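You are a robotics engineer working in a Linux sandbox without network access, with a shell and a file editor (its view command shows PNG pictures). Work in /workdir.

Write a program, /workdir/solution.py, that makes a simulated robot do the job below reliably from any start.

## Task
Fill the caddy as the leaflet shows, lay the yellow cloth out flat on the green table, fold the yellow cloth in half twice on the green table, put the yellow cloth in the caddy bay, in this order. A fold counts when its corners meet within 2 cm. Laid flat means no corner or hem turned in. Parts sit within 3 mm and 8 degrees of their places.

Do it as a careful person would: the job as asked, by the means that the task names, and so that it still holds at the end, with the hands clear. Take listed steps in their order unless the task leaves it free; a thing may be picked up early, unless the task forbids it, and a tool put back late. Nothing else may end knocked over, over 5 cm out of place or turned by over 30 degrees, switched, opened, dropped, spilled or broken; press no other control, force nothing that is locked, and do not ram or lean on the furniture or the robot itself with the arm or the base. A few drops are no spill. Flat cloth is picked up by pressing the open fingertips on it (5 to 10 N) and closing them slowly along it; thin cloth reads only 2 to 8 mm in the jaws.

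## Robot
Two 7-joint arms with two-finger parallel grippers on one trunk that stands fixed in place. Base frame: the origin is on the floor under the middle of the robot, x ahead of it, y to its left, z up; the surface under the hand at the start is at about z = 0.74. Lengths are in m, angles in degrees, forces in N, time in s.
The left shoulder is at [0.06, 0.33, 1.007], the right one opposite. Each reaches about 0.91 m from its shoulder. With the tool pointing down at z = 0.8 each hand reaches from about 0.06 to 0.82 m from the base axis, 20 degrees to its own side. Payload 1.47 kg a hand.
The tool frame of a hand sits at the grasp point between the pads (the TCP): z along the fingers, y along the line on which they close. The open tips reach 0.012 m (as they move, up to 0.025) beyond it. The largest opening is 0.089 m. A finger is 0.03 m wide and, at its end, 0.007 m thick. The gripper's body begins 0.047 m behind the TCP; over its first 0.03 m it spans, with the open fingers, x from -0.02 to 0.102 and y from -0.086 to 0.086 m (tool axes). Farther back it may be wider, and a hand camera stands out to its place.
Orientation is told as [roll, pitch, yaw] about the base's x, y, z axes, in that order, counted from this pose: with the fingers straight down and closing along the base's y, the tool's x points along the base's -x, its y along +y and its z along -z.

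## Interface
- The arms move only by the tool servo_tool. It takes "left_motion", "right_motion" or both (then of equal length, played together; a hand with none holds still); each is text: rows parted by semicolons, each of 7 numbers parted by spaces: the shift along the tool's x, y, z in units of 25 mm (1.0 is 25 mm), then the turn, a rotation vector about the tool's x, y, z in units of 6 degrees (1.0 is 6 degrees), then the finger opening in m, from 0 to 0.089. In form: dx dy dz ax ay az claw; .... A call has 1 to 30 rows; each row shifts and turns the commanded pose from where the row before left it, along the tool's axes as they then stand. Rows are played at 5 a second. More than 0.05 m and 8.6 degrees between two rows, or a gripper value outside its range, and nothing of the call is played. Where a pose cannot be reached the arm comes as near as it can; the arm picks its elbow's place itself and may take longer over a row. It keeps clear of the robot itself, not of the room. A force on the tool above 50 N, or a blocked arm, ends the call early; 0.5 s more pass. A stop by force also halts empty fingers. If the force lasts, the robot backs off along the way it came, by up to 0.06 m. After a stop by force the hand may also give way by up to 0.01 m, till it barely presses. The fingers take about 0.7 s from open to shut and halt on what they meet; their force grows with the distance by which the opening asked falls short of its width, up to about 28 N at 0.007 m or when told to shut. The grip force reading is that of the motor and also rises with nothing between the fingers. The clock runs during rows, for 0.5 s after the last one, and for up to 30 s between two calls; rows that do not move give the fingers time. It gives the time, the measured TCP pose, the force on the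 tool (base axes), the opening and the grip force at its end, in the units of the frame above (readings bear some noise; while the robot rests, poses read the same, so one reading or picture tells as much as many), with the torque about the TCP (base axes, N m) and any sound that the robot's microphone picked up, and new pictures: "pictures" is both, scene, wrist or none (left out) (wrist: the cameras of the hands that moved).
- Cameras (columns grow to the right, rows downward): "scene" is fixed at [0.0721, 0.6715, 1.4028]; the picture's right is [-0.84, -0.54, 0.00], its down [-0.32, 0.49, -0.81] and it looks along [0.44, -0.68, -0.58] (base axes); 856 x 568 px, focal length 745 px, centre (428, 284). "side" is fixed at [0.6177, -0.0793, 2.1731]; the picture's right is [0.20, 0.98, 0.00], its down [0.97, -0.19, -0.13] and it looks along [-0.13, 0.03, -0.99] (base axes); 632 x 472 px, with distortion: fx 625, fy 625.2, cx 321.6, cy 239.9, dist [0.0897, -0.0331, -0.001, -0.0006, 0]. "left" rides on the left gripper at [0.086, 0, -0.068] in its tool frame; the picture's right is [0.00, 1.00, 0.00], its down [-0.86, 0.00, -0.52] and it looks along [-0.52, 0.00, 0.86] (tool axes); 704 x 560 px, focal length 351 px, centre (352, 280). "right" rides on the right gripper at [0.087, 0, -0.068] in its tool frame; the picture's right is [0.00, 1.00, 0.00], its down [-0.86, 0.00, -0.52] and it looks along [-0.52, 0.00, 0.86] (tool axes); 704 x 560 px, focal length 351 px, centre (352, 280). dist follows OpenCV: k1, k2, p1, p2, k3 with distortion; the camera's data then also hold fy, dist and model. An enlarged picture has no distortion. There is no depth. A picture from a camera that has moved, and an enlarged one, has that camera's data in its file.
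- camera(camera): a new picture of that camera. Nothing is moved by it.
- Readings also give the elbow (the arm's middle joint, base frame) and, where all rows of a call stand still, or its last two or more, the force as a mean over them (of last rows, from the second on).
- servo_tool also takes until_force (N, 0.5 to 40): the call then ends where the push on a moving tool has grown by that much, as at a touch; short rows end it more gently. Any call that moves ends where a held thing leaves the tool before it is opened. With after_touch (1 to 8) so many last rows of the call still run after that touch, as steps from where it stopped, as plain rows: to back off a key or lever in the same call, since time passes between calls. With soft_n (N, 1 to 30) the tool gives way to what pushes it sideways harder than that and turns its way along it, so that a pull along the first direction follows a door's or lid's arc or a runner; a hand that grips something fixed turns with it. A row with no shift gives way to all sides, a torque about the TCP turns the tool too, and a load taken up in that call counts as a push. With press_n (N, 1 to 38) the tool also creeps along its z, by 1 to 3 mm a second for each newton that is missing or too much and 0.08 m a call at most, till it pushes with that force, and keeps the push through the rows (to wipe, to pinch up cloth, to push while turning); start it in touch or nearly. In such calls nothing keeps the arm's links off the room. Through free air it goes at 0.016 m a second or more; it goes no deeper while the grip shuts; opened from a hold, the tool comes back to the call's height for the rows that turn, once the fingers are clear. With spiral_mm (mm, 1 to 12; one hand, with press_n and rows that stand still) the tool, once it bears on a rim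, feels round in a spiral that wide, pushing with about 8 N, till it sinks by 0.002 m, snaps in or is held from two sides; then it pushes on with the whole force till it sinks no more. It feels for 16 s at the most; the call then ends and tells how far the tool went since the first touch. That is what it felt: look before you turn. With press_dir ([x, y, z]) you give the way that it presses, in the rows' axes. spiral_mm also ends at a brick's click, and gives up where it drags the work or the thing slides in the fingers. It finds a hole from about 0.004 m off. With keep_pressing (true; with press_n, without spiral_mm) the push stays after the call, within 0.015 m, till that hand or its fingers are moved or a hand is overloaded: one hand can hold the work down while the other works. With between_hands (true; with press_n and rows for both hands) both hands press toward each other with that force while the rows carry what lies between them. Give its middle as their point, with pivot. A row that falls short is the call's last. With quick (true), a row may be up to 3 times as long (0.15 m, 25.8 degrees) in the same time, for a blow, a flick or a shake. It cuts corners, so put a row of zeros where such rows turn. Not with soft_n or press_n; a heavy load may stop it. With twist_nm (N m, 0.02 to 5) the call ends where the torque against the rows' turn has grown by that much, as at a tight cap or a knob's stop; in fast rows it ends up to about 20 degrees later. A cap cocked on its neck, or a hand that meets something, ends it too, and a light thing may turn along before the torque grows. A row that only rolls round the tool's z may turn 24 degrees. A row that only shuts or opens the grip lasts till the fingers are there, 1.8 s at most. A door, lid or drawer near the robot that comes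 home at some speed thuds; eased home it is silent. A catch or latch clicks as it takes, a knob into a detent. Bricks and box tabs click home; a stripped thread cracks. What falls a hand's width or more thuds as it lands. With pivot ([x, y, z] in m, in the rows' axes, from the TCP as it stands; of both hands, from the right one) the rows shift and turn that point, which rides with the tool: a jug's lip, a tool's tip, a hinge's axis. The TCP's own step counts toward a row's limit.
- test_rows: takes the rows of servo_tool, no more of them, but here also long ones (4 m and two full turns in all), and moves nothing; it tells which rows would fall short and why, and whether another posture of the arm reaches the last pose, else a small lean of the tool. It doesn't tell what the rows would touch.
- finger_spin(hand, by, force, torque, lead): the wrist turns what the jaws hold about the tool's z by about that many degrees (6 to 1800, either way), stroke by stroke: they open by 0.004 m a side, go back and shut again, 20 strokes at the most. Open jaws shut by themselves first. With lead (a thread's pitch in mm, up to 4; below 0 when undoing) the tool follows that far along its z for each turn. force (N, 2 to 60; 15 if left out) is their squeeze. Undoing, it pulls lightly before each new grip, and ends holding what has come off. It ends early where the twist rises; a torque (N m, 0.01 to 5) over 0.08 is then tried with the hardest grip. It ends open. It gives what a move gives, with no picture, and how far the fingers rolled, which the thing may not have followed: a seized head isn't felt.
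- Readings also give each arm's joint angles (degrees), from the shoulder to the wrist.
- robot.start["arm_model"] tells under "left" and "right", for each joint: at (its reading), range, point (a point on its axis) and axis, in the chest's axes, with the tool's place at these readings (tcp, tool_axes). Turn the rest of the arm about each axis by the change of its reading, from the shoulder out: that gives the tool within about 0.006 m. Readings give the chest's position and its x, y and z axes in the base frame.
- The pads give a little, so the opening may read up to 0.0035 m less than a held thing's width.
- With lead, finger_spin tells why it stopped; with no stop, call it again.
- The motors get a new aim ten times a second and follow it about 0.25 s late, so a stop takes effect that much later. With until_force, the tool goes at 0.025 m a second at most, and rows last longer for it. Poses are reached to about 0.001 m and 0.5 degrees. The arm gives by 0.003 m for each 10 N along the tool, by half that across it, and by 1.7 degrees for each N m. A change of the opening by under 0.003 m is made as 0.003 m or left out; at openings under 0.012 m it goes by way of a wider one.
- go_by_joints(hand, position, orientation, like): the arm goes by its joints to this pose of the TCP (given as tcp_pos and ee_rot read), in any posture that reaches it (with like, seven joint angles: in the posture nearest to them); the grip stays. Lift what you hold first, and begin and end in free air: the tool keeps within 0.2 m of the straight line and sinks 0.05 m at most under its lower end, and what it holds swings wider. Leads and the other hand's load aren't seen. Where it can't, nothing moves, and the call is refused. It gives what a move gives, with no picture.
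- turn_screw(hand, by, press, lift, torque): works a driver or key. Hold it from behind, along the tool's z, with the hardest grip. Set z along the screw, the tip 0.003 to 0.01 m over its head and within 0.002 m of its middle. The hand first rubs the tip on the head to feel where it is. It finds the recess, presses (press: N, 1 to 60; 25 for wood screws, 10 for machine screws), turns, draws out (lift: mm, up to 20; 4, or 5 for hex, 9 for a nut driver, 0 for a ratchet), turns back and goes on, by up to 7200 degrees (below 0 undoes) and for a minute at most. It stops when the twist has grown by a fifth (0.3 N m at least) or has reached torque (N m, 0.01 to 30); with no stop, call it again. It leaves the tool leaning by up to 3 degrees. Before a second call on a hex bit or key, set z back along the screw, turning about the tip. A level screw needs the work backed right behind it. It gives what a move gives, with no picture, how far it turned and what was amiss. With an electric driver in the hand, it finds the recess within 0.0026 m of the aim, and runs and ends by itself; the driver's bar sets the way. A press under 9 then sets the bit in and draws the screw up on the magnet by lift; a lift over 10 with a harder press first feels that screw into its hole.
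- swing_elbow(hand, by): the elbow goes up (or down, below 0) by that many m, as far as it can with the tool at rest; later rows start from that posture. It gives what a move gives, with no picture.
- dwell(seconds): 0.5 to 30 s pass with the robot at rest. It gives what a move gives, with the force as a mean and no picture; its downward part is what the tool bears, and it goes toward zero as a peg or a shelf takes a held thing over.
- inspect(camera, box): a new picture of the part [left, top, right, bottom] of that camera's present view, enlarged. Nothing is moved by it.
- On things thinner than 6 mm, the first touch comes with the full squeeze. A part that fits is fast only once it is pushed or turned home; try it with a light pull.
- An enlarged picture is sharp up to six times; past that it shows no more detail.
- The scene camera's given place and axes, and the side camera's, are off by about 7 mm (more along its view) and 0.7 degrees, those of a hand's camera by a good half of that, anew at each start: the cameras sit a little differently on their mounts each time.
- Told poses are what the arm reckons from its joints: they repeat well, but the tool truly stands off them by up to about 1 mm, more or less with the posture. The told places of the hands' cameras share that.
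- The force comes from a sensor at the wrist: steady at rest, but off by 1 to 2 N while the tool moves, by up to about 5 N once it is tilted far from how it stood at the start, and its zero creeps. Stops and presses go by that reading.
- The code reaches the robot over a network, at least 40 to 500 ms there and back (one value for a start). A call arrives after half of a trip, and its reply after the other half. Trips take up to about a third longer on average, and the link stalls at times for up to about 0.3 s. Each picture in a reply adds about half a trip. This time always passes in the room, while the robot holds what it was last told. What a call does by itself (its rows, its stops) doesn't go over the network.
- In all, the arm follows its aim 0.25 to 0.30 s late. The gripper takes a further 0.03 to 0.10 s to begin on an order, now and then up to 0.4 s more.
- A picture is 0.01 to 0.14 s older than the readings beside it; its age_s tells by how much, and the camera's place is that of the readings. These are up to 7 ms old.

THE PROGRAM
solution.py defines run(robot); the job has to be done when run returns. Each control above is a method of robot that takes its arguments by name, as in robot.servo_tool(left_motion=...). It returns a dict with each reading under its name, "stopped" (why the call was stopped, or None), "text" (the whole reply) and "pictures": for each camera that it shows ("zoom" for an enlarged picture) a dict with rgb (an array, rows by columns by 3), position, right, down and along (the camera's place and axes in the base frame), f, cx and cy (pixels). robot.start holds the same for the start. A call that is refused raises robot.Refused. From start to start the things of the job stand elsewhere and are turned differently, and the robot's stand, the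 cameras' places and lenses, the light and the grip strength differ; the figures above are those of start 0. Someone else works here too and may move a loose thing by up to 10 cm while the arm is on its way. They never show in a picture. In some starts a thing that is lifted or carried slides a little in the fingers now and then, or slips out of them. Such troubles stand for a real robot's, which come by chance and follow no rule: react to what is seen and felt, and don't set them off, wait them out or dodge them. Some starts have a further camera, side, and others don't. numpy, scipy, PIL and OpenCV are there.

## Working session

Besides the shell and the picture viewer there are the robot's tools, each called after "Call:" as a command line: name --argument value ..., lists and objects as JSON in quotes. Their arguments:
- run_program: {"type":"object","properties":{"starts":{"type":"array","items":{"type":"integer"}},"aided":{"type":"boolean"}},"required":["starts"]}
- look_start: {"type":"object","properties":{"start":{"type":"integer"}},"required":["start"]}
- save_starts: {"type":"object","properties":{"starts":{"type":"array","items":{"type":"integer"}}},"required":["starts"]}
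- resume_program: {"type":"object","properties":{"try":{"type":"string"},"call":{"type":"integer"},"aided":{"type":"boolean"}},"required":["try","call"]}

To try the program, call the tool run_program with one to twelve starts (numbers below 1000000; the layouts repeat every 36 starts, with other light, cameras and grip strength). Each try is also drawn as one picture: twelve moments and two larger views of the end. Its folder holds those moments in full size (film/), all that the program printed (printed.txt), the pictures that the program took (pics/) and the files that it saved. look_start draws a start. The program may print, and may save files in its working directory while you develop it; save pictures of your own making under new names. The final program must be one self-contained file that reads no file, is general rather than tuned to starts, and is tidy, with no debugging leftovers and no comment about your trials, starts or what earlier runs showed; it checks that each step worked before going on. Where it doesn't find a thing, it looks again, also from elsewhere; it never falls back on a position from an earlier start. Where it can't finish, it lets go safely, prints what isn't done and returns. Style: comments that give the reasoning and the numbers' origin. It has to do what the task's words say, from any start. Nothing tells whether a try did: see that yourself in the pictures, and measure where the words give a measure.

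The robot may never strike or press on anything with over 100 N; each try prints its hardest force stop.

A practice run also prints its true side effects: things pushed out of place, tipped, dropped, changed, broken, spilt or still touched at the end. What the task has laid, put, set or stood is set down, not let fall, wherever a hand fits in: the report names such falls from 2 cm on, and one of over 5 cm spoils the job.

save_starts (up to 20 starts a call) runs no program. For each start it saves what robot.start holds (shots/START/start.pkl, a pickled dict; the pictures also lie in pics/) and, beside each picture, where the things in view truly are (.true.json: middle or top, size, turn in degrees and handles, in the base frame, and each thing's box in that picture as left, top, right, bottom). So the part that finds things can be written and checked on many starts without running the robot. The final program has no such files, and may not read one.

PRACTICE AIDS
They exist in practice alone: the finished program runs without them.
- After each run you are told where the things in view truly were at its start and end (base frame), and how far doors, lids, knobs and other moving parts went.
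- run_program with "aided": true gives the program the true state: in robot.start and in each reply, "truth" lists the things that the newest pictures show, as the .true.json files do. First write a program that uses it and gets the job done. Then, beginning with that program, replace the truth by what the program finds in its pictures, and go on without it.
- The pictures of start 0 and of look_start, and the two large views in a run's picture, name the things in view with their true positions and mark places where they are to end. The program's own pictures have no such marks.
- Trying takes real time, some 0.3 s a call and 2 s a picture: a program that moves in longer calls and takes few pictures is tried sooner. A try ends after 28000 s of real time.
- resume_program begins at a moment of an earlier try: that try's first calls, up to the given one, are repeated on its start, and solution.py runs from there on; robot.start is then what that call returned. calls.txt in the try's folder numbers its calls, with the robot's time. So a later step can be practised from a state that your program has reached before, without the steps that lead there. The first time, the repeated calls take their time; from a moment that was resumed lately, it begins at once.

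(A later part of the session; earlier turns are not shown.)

```bash
cd /workdir && cat src/70_cloth.py src/80_handle.py
```

```text
# ---------------------------------------------------------------- seeing the cloth

SIDE = 0.295        # the flat cloth is a square of this side


def cross(a, b):
    return a[..., 0] * b[..., 1] - a[..., 1] * b[..., 0]


def left_of(direction):
    return np.array([-direction[1], direction[0]])


def line_through(points):
    """The middle of the points, their direction from first to last, and how far they stray."""
    middle = points.mean(0)
    direction = np.linalg.svd(points - middle, full_matrices=False)[2][0]
    direction = direction * np.sign(direction @ (points[-1] - points[0]))
    return middle, direction, np.abs(cross(direction, points - middle)).max()


def meeting(a, b):
    return a[0] + a[1] * cross(b[0] - a[0], b[1]) / (cross(a[1], b[1]) or 1e-9)


class Vertex:
    """A bend of the outline. A true corner that lies flat is sharp and square and has straight
    legs; 'clean' tells from 0 to 1 how much this one looks so."""

    def __init__(self, outline, index):
        self.index, self.xy = index, outline.points[index]
        before, after = (line_through(outline.stretch(index + a, index + b)) for a, b in ((-45, -7), (7, 45)))
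        self.angle = 180 - wrap(heading(after[1]) - heading(before[1]))
        self.inward = unit(left_of(before[1]) + left_of(after[1]))
        tip = meeting(before, after)
        blunt = np.linalg.norm(outline.points - tip, axis=1).min()
        self.clean = np.exp(-((self.angle - 90) / 16) ** 2 - (blunt / 0.007) ** 2 - (max(before[2], after[2]) / 0.003) ** 2)
        if self.clean > 0.4:
            self.xy = tip


class Outline:
    """The cloth as seen from above: points 1 mm apart that run round it anticlockwise."""

    def __init__(self, view, bench, z=TABLE + 0.002):
        corner = np.array([bench.front - 0.1, bench.caddy.xy[1] - 0.3])
        plan = view.from_above(cv2.GaussianBlur(view.masks["cloth"].astype(np.float32), (0, 0), 0.8), corner, (0.8, 1.1), z)
        mask = cv2.morphologyEx((plan > 0.5).astype(np.uint8), cv2.MORPH_OPEN, np.ones((3, 3)))
        contour = max(cv2.findContours(mask, cv2.RETR_EXTERNAL, cv2.CHAIN_APPROX_NONE)[0], key=cv2.contourArea, default=None)
        self.area = 0 if contour is None else cv2.contourArea(contour) * 1e-6
        # Even in a tight crumple it covers 0.015 square metres.
        if self.area < 0.003:
            raise Trouble("the cloth was not seen")
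        points = gaussian_filter1d(corner + 0.001 * contour[:, 0, ::-1], 1.0, axis=0, mode="wrap")
        points = points[::int(np.sign(cross(points, np.roll(points, -1, 0)).sum()))]
        way = np.concatenate([[0], np.cumsum(np.linalg.norm(np.diff(points, axis=0), axis=1))])
        self.points = np.column_stack([np.interp(np.arange(0, way[-1], 0.001), way, p) for p in points.T])
        self.middle = (self.points.min(0) + self.points.max(0)) / 2
        # The open fingers hide the picture's lower corners, and the gripper's body its foot.
        column, row = view.pixel(lifted(self.points, z)).T
        aside = np.abs(column - 352)
        self.whole = bool(np.all((aside < 348) & (row > 4) & (row < np.where(aside > 115, 335, 480))))
        ring = np.float32(self.points)[:, None]
        bends = sorted(np.linalg.norm(self.points - p, axis=1).argmin() for p in cv2.approxPolyDP(ring, 0.005, True)[:, 0])
        self.vertices = [v for v in (Vertex(self, i) for i in bends) if v.angle < 155]
        self.view, self.z = view, z

    def stretch(self, first, last):
        """The points from one index on to another."""
        return self.points[(first + np.arange((last - first) % len(self.points) + 1)) % len(self.points)]

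    def depth(self, xy):
        """How far inside the outline a place lies."""
        return cv2.pointPolygonTest(np.float32(self.points)[:, None], (float(xy[0]), float(xy[1])), True)

    def quad(self):
        """The corners at which its four sides would meet, and how far the outline strays from those sides."""
        box = cv2.boxPoints(cv2.minAreaRect(np.float32(self.points)))
        ends = sorted(np.linalg.norm(self.points - p, axis=1).argmin() for p in box)
        sides = [self.stretch(a, b) for a, b in zip(ends, np.roll(ends, -1))]
        if min(map(len, sides)) < 40:
            return box, np.inf
        lines = [line_through(side[15:-15]) for side in sides]
        corners = np.array([meeting(lines[i - 1], lines[i]) for i in range(4)])
        blunt = [np.linalg.norm(self.points - corner, axis=1).min() for corner in corners]
        return corners, max(blunt + [line[2] for line in lines])

    def is_flat(self):
        """A corner or hem that is turned in takes at least 15 mm, as the cloth bends no tighter."""
        corners, stray = self.quad()
        sides = np.linalg.norm(corners - np.roll(corners, 1, 0), axis=1)
        return self.whole and stray < 0.008 and sides.min() > SIDE - 0.013 and self.area > 0.95 * SIDE ** 2

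    def agrees_with(self, view, near):
        """Whether another picture shows the rim near this place where it was, within 8 mm."""
        inward = np.roll(self.points, -4, 0) - np.roll(self.points, 4, 0)
        inward = left_of(inward.T).T
        close = np.linalg.norm(self.points - near, axis=1) < 0.06
        seen = [view.pixel(lifted(self.points + side * inward, self.z))[close] for side in (1, -1)]
        free = np.maximum(seen[0][:, 1], seen[1][:, 1]) < 310
        inside, outside = (sample(view.masks["cloth"], pixels[free]) for pixels in seen)
        known = np.isfinite(inside + outside)
        return known.sum() < 15 or np.mean((inside - outside)[known]) > 0.4


def look_at_cloth(bench, near=None):
    """The cloth's outline, from high enough above it that all of it shows."""
    rig, outline = bench.rig, None
    home = np.array([bench.front + 0.18, bench.caddy.xy[1] + 0.33])
    target = home if near is None else near
    for distance, elsewhere in ((0.44, (0, 0)), (0.5, (0.2, 0)), (0.55, (0, 0.25)), (0.55, (0, -0.25)), (0.5, (0, 0))):
        try:
            outline = Outline(bench.look_at("left", lifted(target, TABLE), distance, 180, (352, 185)), bench)
            if outline.whole:
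                break
            target = outline.middle
        except Trouble:
            target = home + elsewhere
    if outline is None:
        raise Trouble("the cloth was not found")
    return outline


# ---------------------------------------------------------------- holding the cloth

PINCH = 0.036       # the opening from which flat cloth is gathered
HANG = 0.33         # fingertips this high above the table let the cloth hang free from two corners


def holding(bench, hand, xy, height, yaw, lean=(0, 0)):
    """The pose with the fingertips so high above this place that is in reach and clear of
    things, leaning out no more than it has to."""
    points = hand_points(0.0)
    for angle, aside in product(range(0, 69, 4), (0, -25, 25)):
        pose = Pose((0, 0), 0, yaw, lean + angle * towards(azimuth(hand, xy) + aside))
        pose = pose.shifted(lifted(xy, 0) - pose.world((0, 0, TIP)))
        pose = pose.shifted((0, 0, TABLE + height - pose.world(points)[:, 2].min()))
        if stretch_of(hand, pose) < ARM - 0.02 and bench.clearance(pose.world(points)) > 0.008:
            return pose
    raise Trouble("a place for the cloth is out of reach")


def arms_apart(bench, poses):
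    """The gap between the two arms at these poses, each covered with a row of balls."""
    balls = []
    for hand, pose in poses.items():
        joints = bench.posture(hand, pose)
        if joints is None:
            return -np.inf
        elbow, wrist = bench.rig.arms[hand].forward(joints)[2][3:5]
        tool = pose.world([(0, 0, 0), (0, 0, -0.07), (0, 0, -0.15), (0, 0, -0.23), (0.09, 0, -0.07)])
        balls.append(np.vstack([tool, np.linspace(wrist, elbow, 4)]))
    radii = np.array([0.035, 0.062, 0.062, 0.065, 0.035, 0.06, 0.075, 0.09, 0.1])
    return (np.linalg.norm(balls[0][:, None] - balls[1], axis=2) - radii[:, None] - radii).min()


class Pinch:
    """Where the fingers gather the cloth, and the direction in which they close."""

    def __init__(self, xy, across, opening=PINCH):
        self.xy, self.across, self.opening = np.array(xy, float), unit(across), opening

    @classmethod
    def at_hem(cls, corner, along, inward):
        """Beside a flat corner, with the outer finger just off the hem, so that nothing sticks
        out past the fingers and could get tucked in."""
        return cls(corner + 0.018 * along + (PINCH / 2 - 0.003) * inward, inward)

    @classmethod
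    def at_tip(cls, vertex, inset):
        """Where the cloth is rolled or lies in layers, it slides under a finger that stands
        beside it, so both fingers go on it."""
        return cls(vertex.xy + (inset + 0.02) * vertex.inward, vertex.inward, 0.04)

    def poses(self, bench, hand):
        """The poses for it. A hand may slant about the line of the jaws alone, since both
        fingertips have to bear on the table."""
        if self.xy[0] - abs(self.across[0]) * self.opening / 2 < bench.front + 0.004:
            return []
        points, found = hand_points(self.opening), []
        for yaw in yaw_choices(hand, self.xy, heading(self.across) - 90):
            for slant in (0, 8, -8, 16, -16, 24, -24):
                pose = Pose((0, 0), 0, yaw, slant * towards(yaw))
                pose = pose.shifted(lifted(self.xy, 0) - pose.world((0, 0, TIP)))
                pose = pose.shifted((0, 0, TABLE - pose.world(points)[:, 2].min()))
                if (stretch_of(hand, pose.shifted((0, 0, 0.07))) < ARM - 0.012 and bench.clearance(pose.world(points)) > 0.006
                        and bench.posture(hand, pose) is not None):
                    found.append(pose)
                    break
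        return found


def check_grip(rig, hands):
    """Empty jaws read 0; a single layer reads 1.5 mm."""
    if min(rig.width(hand) for hand in hands) < 0.0007:
        raise Trouble("the cloth is not in the fingers")


def take_hold(bench, outline, pinches, poses):
    rig = bench.rig
    for hand in sorted(poses):
        bench.travel(hand, poses[hand].shifted((0, 0, 0.06)), pinches[hand].opening)
    if not outline.agrees_with(rig.look("left"), pinches["left"].xy):
        raise Trouble("the cloth is not where it was")
    rig.check(rig.go({hand: pose.shifted((0, 0, 0.02)) for hand, pose in poses.items()}, speed=0.1))
    for hand, pose in poses.items():
        rig.go({hand: pose.shifted((0, 0, 0.001))}, speed=0.025, until_force=5)
        down = [float(v) for v in pose.axes.T @ (0, 0, -1)]
        rig.fingers([hand], [pinches[hand].opening] * 3 + [0.0] * 2, press_n=7, press_dir=down)
    rig.check(rig.go({hand: pose.shifted((0, 0, 0.02)) for hand, pose in poses.items()}, speed=0.05))
    rig.look('left'); log('   GRIP',[(h,rig.width(h),rig.now[h+'_grasp_force']) for h in poses],cloth_truth()[0].round(3).tolist())
    check_grip(rig, poses)


def release(rig, hands, outward, sweep=0.035):
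    """The gathered hem stands up between the fingers; the inner one strokes it flat on its way out."""
    rig.fingers(hands, [0.014] * 3)
    start = {hand: rig.commanded(hand) for hand in hands}
    rig.go({hand: pose.shifted(lifted(sweep * outward, 0)) for hand, pose in start.items()}, grip=0.024, speed=0.06)
    rig.go({hand: rig.commanded(hand).shifted((0, 0, 0.04)) for hand in hands}, speed=0.12)


def put_down(bench):
    """After a mishap: lowers what either hand still holds onto the table, and lets go."""
    rig = bench.rig
    hands = [hand for hand in SHOULDER if rig.asked[hand] == 0 and rig.width(hand) >= 0.0007]
    for hand in hands:
        try:
            xy = np.maximum(rig.pose(hand).world((0, 0, TIP))[:2], (bench.front + 0.16, bench.caddy.xy[1] + (0.2 if hand == "right" else 0.4)))
            yaw, height = rig.pose(hand).yaw, max(0.08, rig.pose(hand).p[2] - TABLE - TIP)
            rig.go({hand: [holding(bench, hand, xy, h, yaw) for h in (height, 0.03)]}, speed=0.15)
        except Trouble:
            pass
        rig.fingers([hand], [0.03] * 3)
        rig.go({hand: rig.pose(hand).shifted((0, 0, 0.07))})


def stand_back(bench):
    """The right hand waits above the caddy's bay, out of the left camera's way."""
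    xy = bench.caddy.xy + (-0.12, -0.08)
    if bench.rig.pose("right").p[1] > xy[1] + 0.03:
        bench.travel("right", reaching("right", xy, 0.96, np.clip(bench.rig.pose("right").yaw, -270, -60), 0.04))


# ---------------------------------------------------------------- laying it flat

def drag_out(bench, outline, inset, tried):
    """Lifts a heap by its outermost tip and lays it out towards the left. The point that hangs
    lowest is a true corner, and it comes to lie where the right hand reaches it."""
    rig, options = bench.rig, []
    for vertex in outline.vertices:
        pinch = Pinch.at_tip(vertex, inset)
        again = sum(np.linalg.norm(vertex.xy - xy) < 0.03 for xy in tried)
        score = np.linalg.norm(vertex.xy - outline.points.mean(0)) + 0.04 * vertex.clean - 3e-4 * vertex.angle - 0.02 * again
        options += [(score - 1e-5 * abs(pose.yaw - 180), vertex.xy, pinch, pose) for pose in pinch.poses(bench, "left")]
    if not options:
        raise Trouble("the cloth is out of reach")
    _, xy, pinch, pose = max(options, key=lambda option: option[0])
    tried.append(xy); show(outline,'drag',[pinch])
    take_hold(bench, outline, {"left": pinch}, {"left": pose})
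    foot, along = np.array([bench.front + 0.1, bench.caddy.xy[1] + 0.18]), towards(80)
    # By one corner it hangs 0.38 m long. The last 0.08 m drag it, which unrolls a tucked-in tip.
    way = [holding(bench, "left", foot + ahead * along, height, 170) for ahead, height in
           ((0, 0.42), (0.01, 0.39), (0.13, 0.31), (0.3, 0.14), (0.43, 0.03), (0.46, 0.008))]
    rig.check(rig.go({"left": [pose.shifted((0, 0, 0.2))] + way}, speed=0.2))
    release(rig, ["left"], along)
    return [rig.pose("left").p[:2]]


def abreast(bench, right, across, height, yaws):
    """Poses for both hands, the left one so far across from the right one. Under 0.22 m apart
    the left hand leans away from the right one's camera."""
    away = unit(across) * np.clip(450 * (0.22 - np.linalg.norm(across)), 0, 30)
    return {"right": holding(bench, "right", right, height, yaws["right"]),
            "left": holding(bench, "left", np.add(right, across), height, yaws["left"], -away)}


def as_ways(stations):
    return {hand: [poses[hand] for poses in stations] for hand in stations[0]}


class Lift:
    """Both hands take the cloth up from their pinches and turn it till it hangs across the
    table's front edge."""

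    def __init__(self, bench, pinches, poses, square):
        self.pinches, self.poses, self.square = pinches, poses, square
        right, left = pinches["right"].xy, pinches["left"].xy
        self.span, turn = np.linalg.norm(left - right), wrap(90 - heading(left - right))
        # The right hand's camera has to point away from the tall parts in the caddy.
        self.yaws = {"right": -90, "left": min((90, 270), key=lambda yaw: abs(yaw - poses["left"].yaw - turn))}
        self.twist = sum(abs(poses[hand].yaw + turn - self.yaws[hand]) for hand in poses)
        self.x, self.y = max(bench.front + 0.05, 0.3), bench.caddy.xy[1] + (0.185 if square else 0.205)
        first, last = (right + left) / 2, np.array([self.x, self.y + self.span / 2])
        self.stations = []
        for t, height in ((0, 0.08), (0.15, 0.2), (0.4, 0.29), (0.7, HANG), (1, HANG)):
            across = self.span * towards(90 - (1 - t) * turn)
            yaws = {hand: (1 - t) * poses[hand].yaw + t * self.yaws[hand] for hand in poses}
            self.stations.append(abreast(bench, first + t * (last - first) - across / 2, across, height, yaws))
        if min(arms_apart(bench, poses) for poses in [poses] + self.stations) < 0.01:
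            raise Trouble("the arms would meet")


def plan_lift(bench, outline, held, inset):
    """The best two ends of a straight piece of the outline to lift the cloth by, or None.
    Clean corners count most; so does the point farthest from where it was last held, since what
    hung lowest is a true corner."""
    trailing = max(outline.vertices, key=lambda v: min(np.linalg.norm(v.xy - xy) for xy in held)) if held else None
    edges = []
    for a, b in product(outline.vertices, repeat=2):
        length, along = np.linalg.norm(b.xy - a.xy), unit(b.xy - a.xy)
        if 0.2 < length < SIDE + 0.025:
            stray = np.abs(cross(along, outline.stretch(a.index, b.index) - a.xy)).max()
            if stray < 0.04:
                worth = sum(v.clean + 0.5 * (v is trailing) + 0.3 * (v.angle < 110) for v in (a, b))
                edges.append((worth + min(length, SIDE) / 0.2 - stray / 0.03, a, b, along, length, stray))
    for score, a, b, along, length, stray in sorted(edges, key=lambda edge: -edge[0]):
        ends = [Pinch.at_hem(v.xy, side * along, left_of(along)) if v.clean > 0.4 and stray < 0.012 and inset < 0.02
                else Pinch.at_tip(v, inset) for v, side in ((a, 1), (b, -1))]
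        square = min(a.clean, b.clean) > 0.4 and length > SIDE - 0.015
        lifts = []
        for right, left in (ends, ends[::-1]):
            if left.xy[1] - right.xy[1] > -0.07:
                for poses in product(right.poses(bench, "right"), left.poses(bench, "left")):
                    try:
                        lifts.append(Lift(bench, {"right": right, "left": left}, dict(zip(("right", "left"), poses)), square))
                    except Trouble:
                        continue
        log('   EDGE %.2f'%score,a.xy,b.xy,'%.2f %.2f l%.3f s%.3f'%(a.clean,b.clean,length,stray),len(lifts))
        if lifts:
            return min(lifts, key=lambda lift: lift.twist)
    return None


def lay_out(bench, outline, lift):
    """Hangs the cloth between both hands and draws it over the table's front edge onto the table,
    which smooths out all that trails behind the hands."""
    rig, span = bench.rig, lift.span
    show(outline,'lift',lift.pinches.values())
    take_hold(bench, outline, lift.pinches, lift.poses)
    rig.check(rig.go(as_ways(lift.stations), speed=0.2))
    check_grip(rig, SHOULDER)
    if not lift.square:
        # There may be slack between such holds, up to the cloth's diagonal.
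        wider = rig.commanded("left").shifted((0, 0.38 - span, 0))
        st=rig.go({"left": wider}, speed=0.025, until_force=3)
        span = rig.pose("left").world((0, 0, TIP))[1] - lift.y - 0.008
        log('   STRETCH',lift.span,span,st)
        check_grip(rig, SHOULDER)
    first, last = max(bench.front - 0.03, 0.25), bench.front + SIDE + (0.0 if lift.square else 0.02)
    way = [abreast(bench, (x, lift.y), (0, span), height, lift.yaws) for x, height in
           ((lift.x, HANG), (first, HANG), (first, HANG - 0.06), (first + 0.05, HANG - 0.12), (last - 0.08, 0.045), (last - 0.02, 0.012), (last, 0.005))]
    rig.check(rig.go(as_ways(way), speed=0.15))
    log('   LAID',[rig.width(h) for h in SHOULDER],[rig.pose(h).lean for h in SHOULDER],[rig.is_at(h,way[-1][h]) for h in SHOULDER])
    release(rig, list(SHOULDER), towards(0))
    return [np.array([last, lift.y + side * span]) for side in (0, 1)]


def lay_flat(bench):
    """Lifts and lays the cloth, each time by better holds, till it lies as a whole square."""
    held, tried, misses, idle, best = [], [], 0, 0, 0
    for _ in range(ROUNDS):
        stand_back(bench)
        outline = look_at_cloth(bench)
        log('STATE',outline.area,cloth_truth()[1],outline.whole,outline.quad()[1],outline.is_flat(),cloth_truth()[0].round(3).tolist())
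        print('%.0f'%(100*cloth_truth()[1]),end=' ')
        if outline.is_flat():
            show(outline,'flat')
            return outline
        # Some ways of lying double come back after every lift; a drag by one tip gets out of them.
        idle = 0 if outline.area > best + 0.003 else idle + 1
        best, inset = max(best, outline.area), 0.008 + 0.01 * min(misses, 3)
        try:
            lift = plan_lift(bench, outline, held, inset) if outline.area > 0.028 and (idle < 3 or outline.area > 0.07) else None
            if lift:
                held = lay_out(bench, outline, lift)
            else:
                held, best = drag_out(bench, outline, inset, tried), 0
            misses = 0
        except Trouble as trouble:
            log('TROUBLE',str(trouble)); print('!',str(trouble)[:24],end=' ')
            misses += 1
            put_down(bench)
    raise Trouble("it did not come to lie flat")
```

```bash
cd /workdir && cat src/50_bench.py src/dbg.py; cat /tmp/exp5_hang.py; cat exp4.py; cat tools/build.sh
```

```text
# ---------------------------------------------------------------- what stands where, and ways round it

CAMERA = np.array([0.086, 0.0, -0.068])     # a hand camera's place in the tool frame


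def tip_reach(opening):
    """The fingers swing on links: the tips lie 0.012 m beyond the TCP when wide open."""
    return TIP - 0.013 * (max(opening - 0.012, 0) / 0.077) ** 2


def hand_points(opening):
    """Points on the hand's outside, in the tool frame, measured in enlarged pictures of it."""
    fingers = [(x, side * (opening / 2 + out), tip_reach(opening) - back) for side in (-1, 1) for x in (-0.015, 0, 0.015)
               for out, back in ((0, 0), (0.007, 0), (0.014, 0.008), (0.014, 0.025), (0.017, 0.044), (0.033, 0.054), (0.047, 0.068))]
    body = [(x, y, z) for x, z in ((-0.02, -0.045), (0.03, -0.045), (-0.033, -0.1), (0.036, -0.1))
            for y in np.linspace(-0.052, 0.052, 7)]
    fittings = [(x, y, z) for y in (-0.02, 0, 0.02) for x, z in
                ((-0.058, -0.08), (-0.04, -0.08), (0.055, -0.085), (0.072, -0.06), (0.09, -0.047), (0.11, -0.06), (0.11, -0.09))]
    return np.vstack([fingers, body, fittings] + [lifted(rim((0.06,), 8)[0], z) for z in (-0.17, -0.26)])


class Bench:
    """What has been seen on the table, and the moves that keep clear of it."""

    def __init__(self, rig):
        self.rig = rig
        self.caddy = self.leaflet = self.front = self.right_end = None
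        self.spots = {}         # parts that stand on the table
        self.trust = {}         # how well each was seen there
        self.mirages = []       # places at which a close look did not show the part after all
        self.stowed = set()     # parts that sit in the caddy

    def seat(self, name):
        return Spot(self.caddy.hole(name), self.caddy.angle, self.caddy.top - PARTS[name].depth)

    def gaps(self, points, without=None):
        """How far each point is from the things that stand on the table and from the wall
        (a little less than that near their edges)."""
        def solid(spot, half, top):
            d = np.abs(turned(points[:, :2] - spot.xy, -spot.angle))
            return np.maximum(np.hypot(*d.T) - half[0] if len(half) == 1 else (d - half).max(1), points[:, 2] - top)

        spots = {**self.spots, **{name: self.seat(name) for name in self.stowed}}
        gaps = [solid(s, PARTS[n].half, s.z + PARTS[n].height) for n, s in spots.items() if n != without]
        # The caddy's top is known to a millimetre, so the fingertips may come nearer to it.
        gaps.append(solid(self.caddy, CADDY_HALF, self.caddy.top - 0.008))
        if self.leaflet:
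            back, side = turned(points[:, :2] - self.leaflet.xy, -self.leaflet.angle).T
            up = points[:, 2] - TABLE
            gaps.append(np.max([up * SHEET_UP[0] - back * SHEET_UP[2], np.abs(side) - SHEET_HALF, -back,
                                up - SHEET_LENGTH * SHEET_UP[2], back - SHEET_DEPTH], 0) - 0.005)
        if self.right_end:
            gaps.append(points[:, 1] - (self.right_end - 0.085))    # the wall stands 0.09 m past the table's end
        return np.min(gaps, 0)

    def clearance(self, points, without=None):
        """The least gap of a hand's points, the arms' own feet (0.075 m in radius) included."""
        feet = min(np.hypot(*(points[:, :2] - shoulder[:2]).T).min() for shoulder in SHOULDER.values()) - 0.075
        return min(self.gaps(points, without).min(), feet)

    def arm_clearance(self, hand, joints):
        """The housings stand up to 0.11 m round the elbow, 0.09 m round the forearm and 0.06 m round the wrist."""
        elbow, wrist = self.rig.arms[hand].forward(joints)[2][3:5]
        return (self.gaps(np.array([elbow, (elbow + wrist) / 2, wrist])) - (0.11, 0.09, 0.06)).min()

    def posture(self, hand, pose):
        """Joint angles for this pose at which the arm's links are free, or None."""
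        joints = self.rig.arms[hand].solve(pose)
        return joints if joints is not None and self.arm_clearance(hand, joints) > 0.005 else None

    def way(self, hand, goal, points, without=None):
        """Poses with their joint angles: up, across at the lowest level that clears everything
        (if need be by way of the free space near the shoulder), to above the goal."""
        arm, start = self.rig.arms[hand], self.rig.commanded(hand)
        # A way that starts nearer to something than the margin need only not get nearer still.
        best = (min(0.004, self.clearance(start.world(points[points[:, 2] < -0.04]), without) - 0.001), None)

        def raised(pose, level):
            """The pose with its lowest point up at the level, or as near to it as the arm reaches."""
            for lift in np.arange(max(0, level - pose.world(points)[:, 2].min()), -0.01, -0.01):
                higher = pose.at(pose.p[2] + max(lift, 0))
                joints = self.posture(hand, higher)
                if joints is not None:
                    return higher, joints
            return pose, self.rig.joints(hand) if pose is start else None

        def room(a, b):
            along = a + np.linspace(0, 1, 3 + int(np.abs(b - a).max() / 4))[1:, None] * (b - a)
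            swept = np.vstack([tcp + points @ tool.T for tcp, tool, _, _ in map(arm.forward, along)])
            return min(self.clearance(swept, without), swept[:, 2].min() - TABLE, self.arm_clearance(hand, (a + b) / 2) + 0.01)

        # A part whose place is not sure might stand anywhere.
        lowest = max([0.05] + [PARTS[n].height + 0.02 for n in set(PARTS) - self.stowed if self.trust.get(n, 0) < SURE])
        middle = start.mix(goal, 0.5)
        hub = SHOULDER[hand][:2] + 0.42 * towards(azimuth(hand, middle.p))
        for stops in ([], [Pose(hub, TABLE, middle.yaw)], [Pose(hub, TABLE, p.yaw, p.lean) for p in (start, goal)]):
            for level in np.arange(TABLE + lowest, TABLE + 0.3, 0.02):
                corners = [raised(pose, level) for pose in (start, *stops, goal)]
                if all(joints is not None for _, joints in corners):
                    gap = min(room(a[1], b[1]) for a, b in zip(corners, corners[1:]))
                    if gap >= 0.015:
                        return corners
                    best = max(best, (gap, corners), key=lambda b: b[0])
        return best[1]

    def travel(self, hand, goal, opening=None, load=None, without=None):
        """Takes the hand, with the points of its load, to the goal."""
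        rig = self.rig
        # The fingers narrow on the way up, and widen only on the way down.
        narrower = opening is not None and opening < rig.width(hand) - 0.003
        points = hand_points(opening if narrower else rig.width(hand))
        corners = self.way(hand, goal, points if load is None else np.vstack([points, load]), without)
        if corners is None:
            raise Trouble("there is no free way")
        if narrower or corners[0][0].p[2] > rig.commanded(hand).p[2] + 0.002:
            rig.check(rig.go({hand: corners[0][0]}, grip=opening if narrower else None))
        for pose, joints in corners[1:]:
            rig.check(rig.swing(hand, pose, joints))
        if corners[-1][0].p[2] > goal.p[2] + 0.001 or (opening is not None and opening != rig.asked[hand]):
            rig.check(rig.go({hand: goal}, grip=opening, settle=1))
        if not rig.is_at(hand, goal, 0.006):
            raise Trouble("the hand fell short")

    def viewpoint(self, hand, target, distance, yaw, pixel):
        """The least leaning pose, near this yaw, that shows the target at about this pixel
        (the fingers hide the rows past 330), or None."""
        cos, sin = towards(31.2)        # the camera looks in by this angle; its focal length is 351 px
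        aside, down = (pixel[0] - 352) / 351, (pixel[1] - 280) / 351
        spot = CAMERA + distance * unit([-sin - down * cos, aside, cos - down * sin])
        for turn in (0, 25, -25, 50, -50, 90, -90):
            for angle in range(0, 51, 5):
                pose = Pose((0, 0), 0, yaw + turn, angle * towards(azimuth(hand, target)))
                pose = pose.shifted(target - pose.world(spot))
                if (stretch_of(hand, pose) < ARM - 0.02 and self.clearance(pose.world(hand_points(WIDE))) > 0.02
                        and self.posture(hand, pose) is not None):
                    return pose
        return None

    def look_at(self, hand, target, distance, yaw, pixel=(352, 170), opening=WIDE):
        pose = self.viewpoint(hand, np.asarray(target, float), distance, yaw, pixel)
        if pose is None:
            raise Trouble("there is no place to look from")
        self.travel(hand, pose, opening)
        return self.rig.look(hand)

# ---- debugging layer
import os, json
LOG=open('log.txt','w')
def log(*a):
    LOG.write(' '.join(('%.4f'%x if isinstance(x,float) else np.array2string(x,precision=4,suppress_small=True,max_line_width=200) if isinstance(x,np.ndarray) else str(x)) for x in a)+'\n'); LOG.flush()
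class Spy:
    def __init__(s,robot): s.r=robot; s.start=robot.start; s.Refused=robot.Refused; s.n=0; s.truth={}; s.clock=0; s.take(robot.start)
    def take(s,r):
        for t in r.get('truth',[]): s.truth[t['name']]=t
        s.clock=r.get('clock',s.clock)
    def __getattr__(s,name):
        f=getattr(s.r,name)
        def g(**k):
            r=f(**k); s.n+=1; s.take(r)
            hs=[h for h in('left','right') if h+'_motion' in k or k.get('hand')==h]
            o=' '.join('%s=%s'%(a,b) for a,b in k.items() if not a.endswith('_motion'))
            if name!='test_rows':
                log('  #%d %.1f %s %s'%(s.n,s.clock,name[:6],o),*['%s n%d p%s r%s F%s w%.4f g%.0f j7=%.0f e%s'%(h[0],k.get(h+'_motion','').count(';')+1,r[h+'_tcp_pos'],r[h+'_ee_rot'],r[h+'_contact_force'],r[h+'_grip_width'],r[h+'_grasp_force'],r[h+'_joint angles'][6],np.round(r[h+'_elbow'],2)) for h in hs if h+'_tcp_pos' in r],*(['STOP',r['stopped']] if r.get('stopped') else []),
                    *[l for l in r['text'].split('\n') if ('short' in l or 'sound' in l or 'heard' in l) and name=='servo_tool'])
            return r
        return g
SPY=None
def cloth_truth():
    c=SPY.truth.get('yellow cloth') if SPY else None
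    return (np.array(c['own_corners']),c['lies_open']) if c else (None,None)
NS=[0]
def save(name,img):
    NS[0]+=1; cv2.imwrite('d%02d_%s.jpg'%(NS[0],name),np.ascontiguousarray(img[...,::-1]))
TN={'black jar':'black cream jar','brown jar':'brown cream jar','red jar':'red cream jar','dauber':'round dauber','cleaner bottle':'small cleaner bottle','spray can':'proofing spray can','suede pack':'suede rubber pack','lace pack':'lace pack'}
def err(name,p):
    t=SPY.truth.get(TN[name])
    if not t: return '%.4f,%.4f'%tuple(p.xy)
    return '(%.1f,%.1f%s)'%(*(1000*(p.xy-t['centre'][:2])),',%.1f'%wrap(p.angle+90-t['yaw'],180) if PARTS[name].box else '')
def inhand(name,grasp,bench):
    t=SPY.truth.get(TN[name])
    if not t: return ''
    ps=bench.rig.pose('right'); s=Spot(t['centre'],0,t['centre'][2]-PARTS[name].height/2)
    return 'off%s tilt%s yaw%s'%(np.round(1000*(ps.p-grasp.pose(s,ps.yaw).p),1),t.get('tilt'),t['yaw'])
def show(o,name,pinches=(),marks=()):
    c=SPY.truth['wooden caddy']['centre'][:2]+np.array([-0.25,0.06]) if name[:3]!='bay' else SPY.truth['wooden caddy']['centre'][:2]+np.array([-0.25,-0.3])
    im=np.clip(o.view.from_above(o.view.image,c,(0.48,0.62),o.z)*1.3,0,255).astype(np.uint8); px=lambda q:tuple(int(v) for v in((np.array(q[:2])-c)*1000)[::-1])
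    for v in o.vertices: cv2.circle(im,px(v.xy),3,(0,0,255),-1); cv2.putText(im,'%.0f'%(v.clean*10),px(v.xy-0.02*v.inward),0,0.7,(0,0,255),2)
    tc,op=cloth_truth()
    if tc is not None:
        for q in tc: cv2.circle(im,px(q),7,(255,0,0),2)
        cv2.putText(im,'%.2f A%.4f'%(op,o.area),(5,470),0,0.9,(255,255,255),2)
    for m,col in zip(pinches,((255,0,255),(0,255,255))):
        u=m.across; v=left_of(u)
        for sg in(-1,1): cv2.line(im,px(m.xy+sg*u*m.opening/2-v*0.015),px(m.xy+sg*u*m.opening/2+v*0.015),col,3)
    save(name,im)
def cloth_bench(robot):
    """bench for cloth-only experiments"""
    rig=Rig(robot); bench=Bench(rig)
    for n in PARTS: t=SPY.truth[TN[n]]; bench.spots[n]=Spot(t['centre'],t['yaw']-90); bench.trust[n]=1
    views=search_caddy(bench)[1:]; bench.leaflet=find_leaflet(views,bench.caddy)
    C=np.array(SPY.truth['wooden caddy']['centre'][:2]); bench.front=C[0]-0.208; bench.right_end=C[1]-0.508
    park(bench,'right'); views=calibrate(bench,'left'); bench.leaflet=find_leaflet(views,bench.caddy) or bench.leaflet
    bench.stowed=set(PARTS); bench.spots={}
    return bench

def state(bench,name=None):
    stand_back(bench); o=look_at_cloth(bench,NEAR[0]); q,st=o.quad(); NEAR[0]=o.middle; c=cloth_truth()[0]
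    d=np.linalg.norm(c[:,None]-c,axis=2)[np.triu_indices(4,1)]
    log('STATE',o.area,st,np.linalg.norm(q-np.roll(q,1,0),axis=1),c.round(3).tolist(),np.sort(d).round(3)); return o
NEAR=[None]
def hang_fold(bench,outline,pinches,yaws,direction,back,stack):
    rig=bench.rig
    poses={h:min(p.poses(bench,h),key=lambda pose:abs(pose.yaw-yaws[h])) for h,p in pinches.items()}
    show(outline,'fold',pinches.values())
    take_hold(bench,outline,pinches,poses)
    st=lambda pts:as_ways([{h:holding(bench,h,p.xy+(a-back)*direction,z,poses[h].yaw) for h,p in pinches.items()} for a,z in pts])
    rig.check(rig.go(st([(back,0.1),(0,0.15)]),speed=0.1,settle=1)); rig.look('left'); log('  HANG',cloth_truth()[0].round(3).tolist()); save('hang',rig.robot.camera(camera='scene')['pictures']['scene']['rgb'])
    rig.check(rig.go(st([(0.02,0.13),(0.08,0.085),(0.14,0.03),(0.18,stack)]),speed=0.1,settle=1)); rig.look('left'); log('  OVER',[rig.pose(h).p for h in pinches],cloth_truth()[0].round(3).tolist())
    release(rig,list(pinches),direction)
def run(robot):
    global SPY
    SPY=robot=Spy(robot); bench=resumed(robot)
    try:
        o=state(bench); nl,nr,fr,fl=corners_from(o,towards(180)); r,l=(nr+fr)/2,(nl+fl)/2; al=unit(l-r); fw=-left_of(al)
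        hang_fold(bench,o,{'right':Pinch(r+0.02*al,fw),'left':Pinch(l-0.02*al,fw)},{'right':-90,'left':270},fw,0.08,0.008)
        o=state(bench); q=corners_from(o,towards(-90)); d=unit(q[2]+q[3]-q[0]-q[1])
        hang_fold(bench,o,{'left':Pinch(q.mean(0),d,0.045)},{'left':180},d,0.04,0.014)
        show(state(bench),'end')
    except Trouble as t: print('TROUBLE',t)

ROUNDS=6
def run(robot):
    global SPY,VAR
    SPY=robot=Spy(robot); VAR=layout()
    try:
        bench=cloth_bench(robot)
        lay_flat(bench)
    except Trouble as t: print('TROUBLE',t)
#!/bin/bash
cd /workdir; cat src/[1-8]*.py src/dbg.py src/layouts.py $1 > solution.py; python3 -c "import ast;ast.parse(open('solution.py').read())"
```

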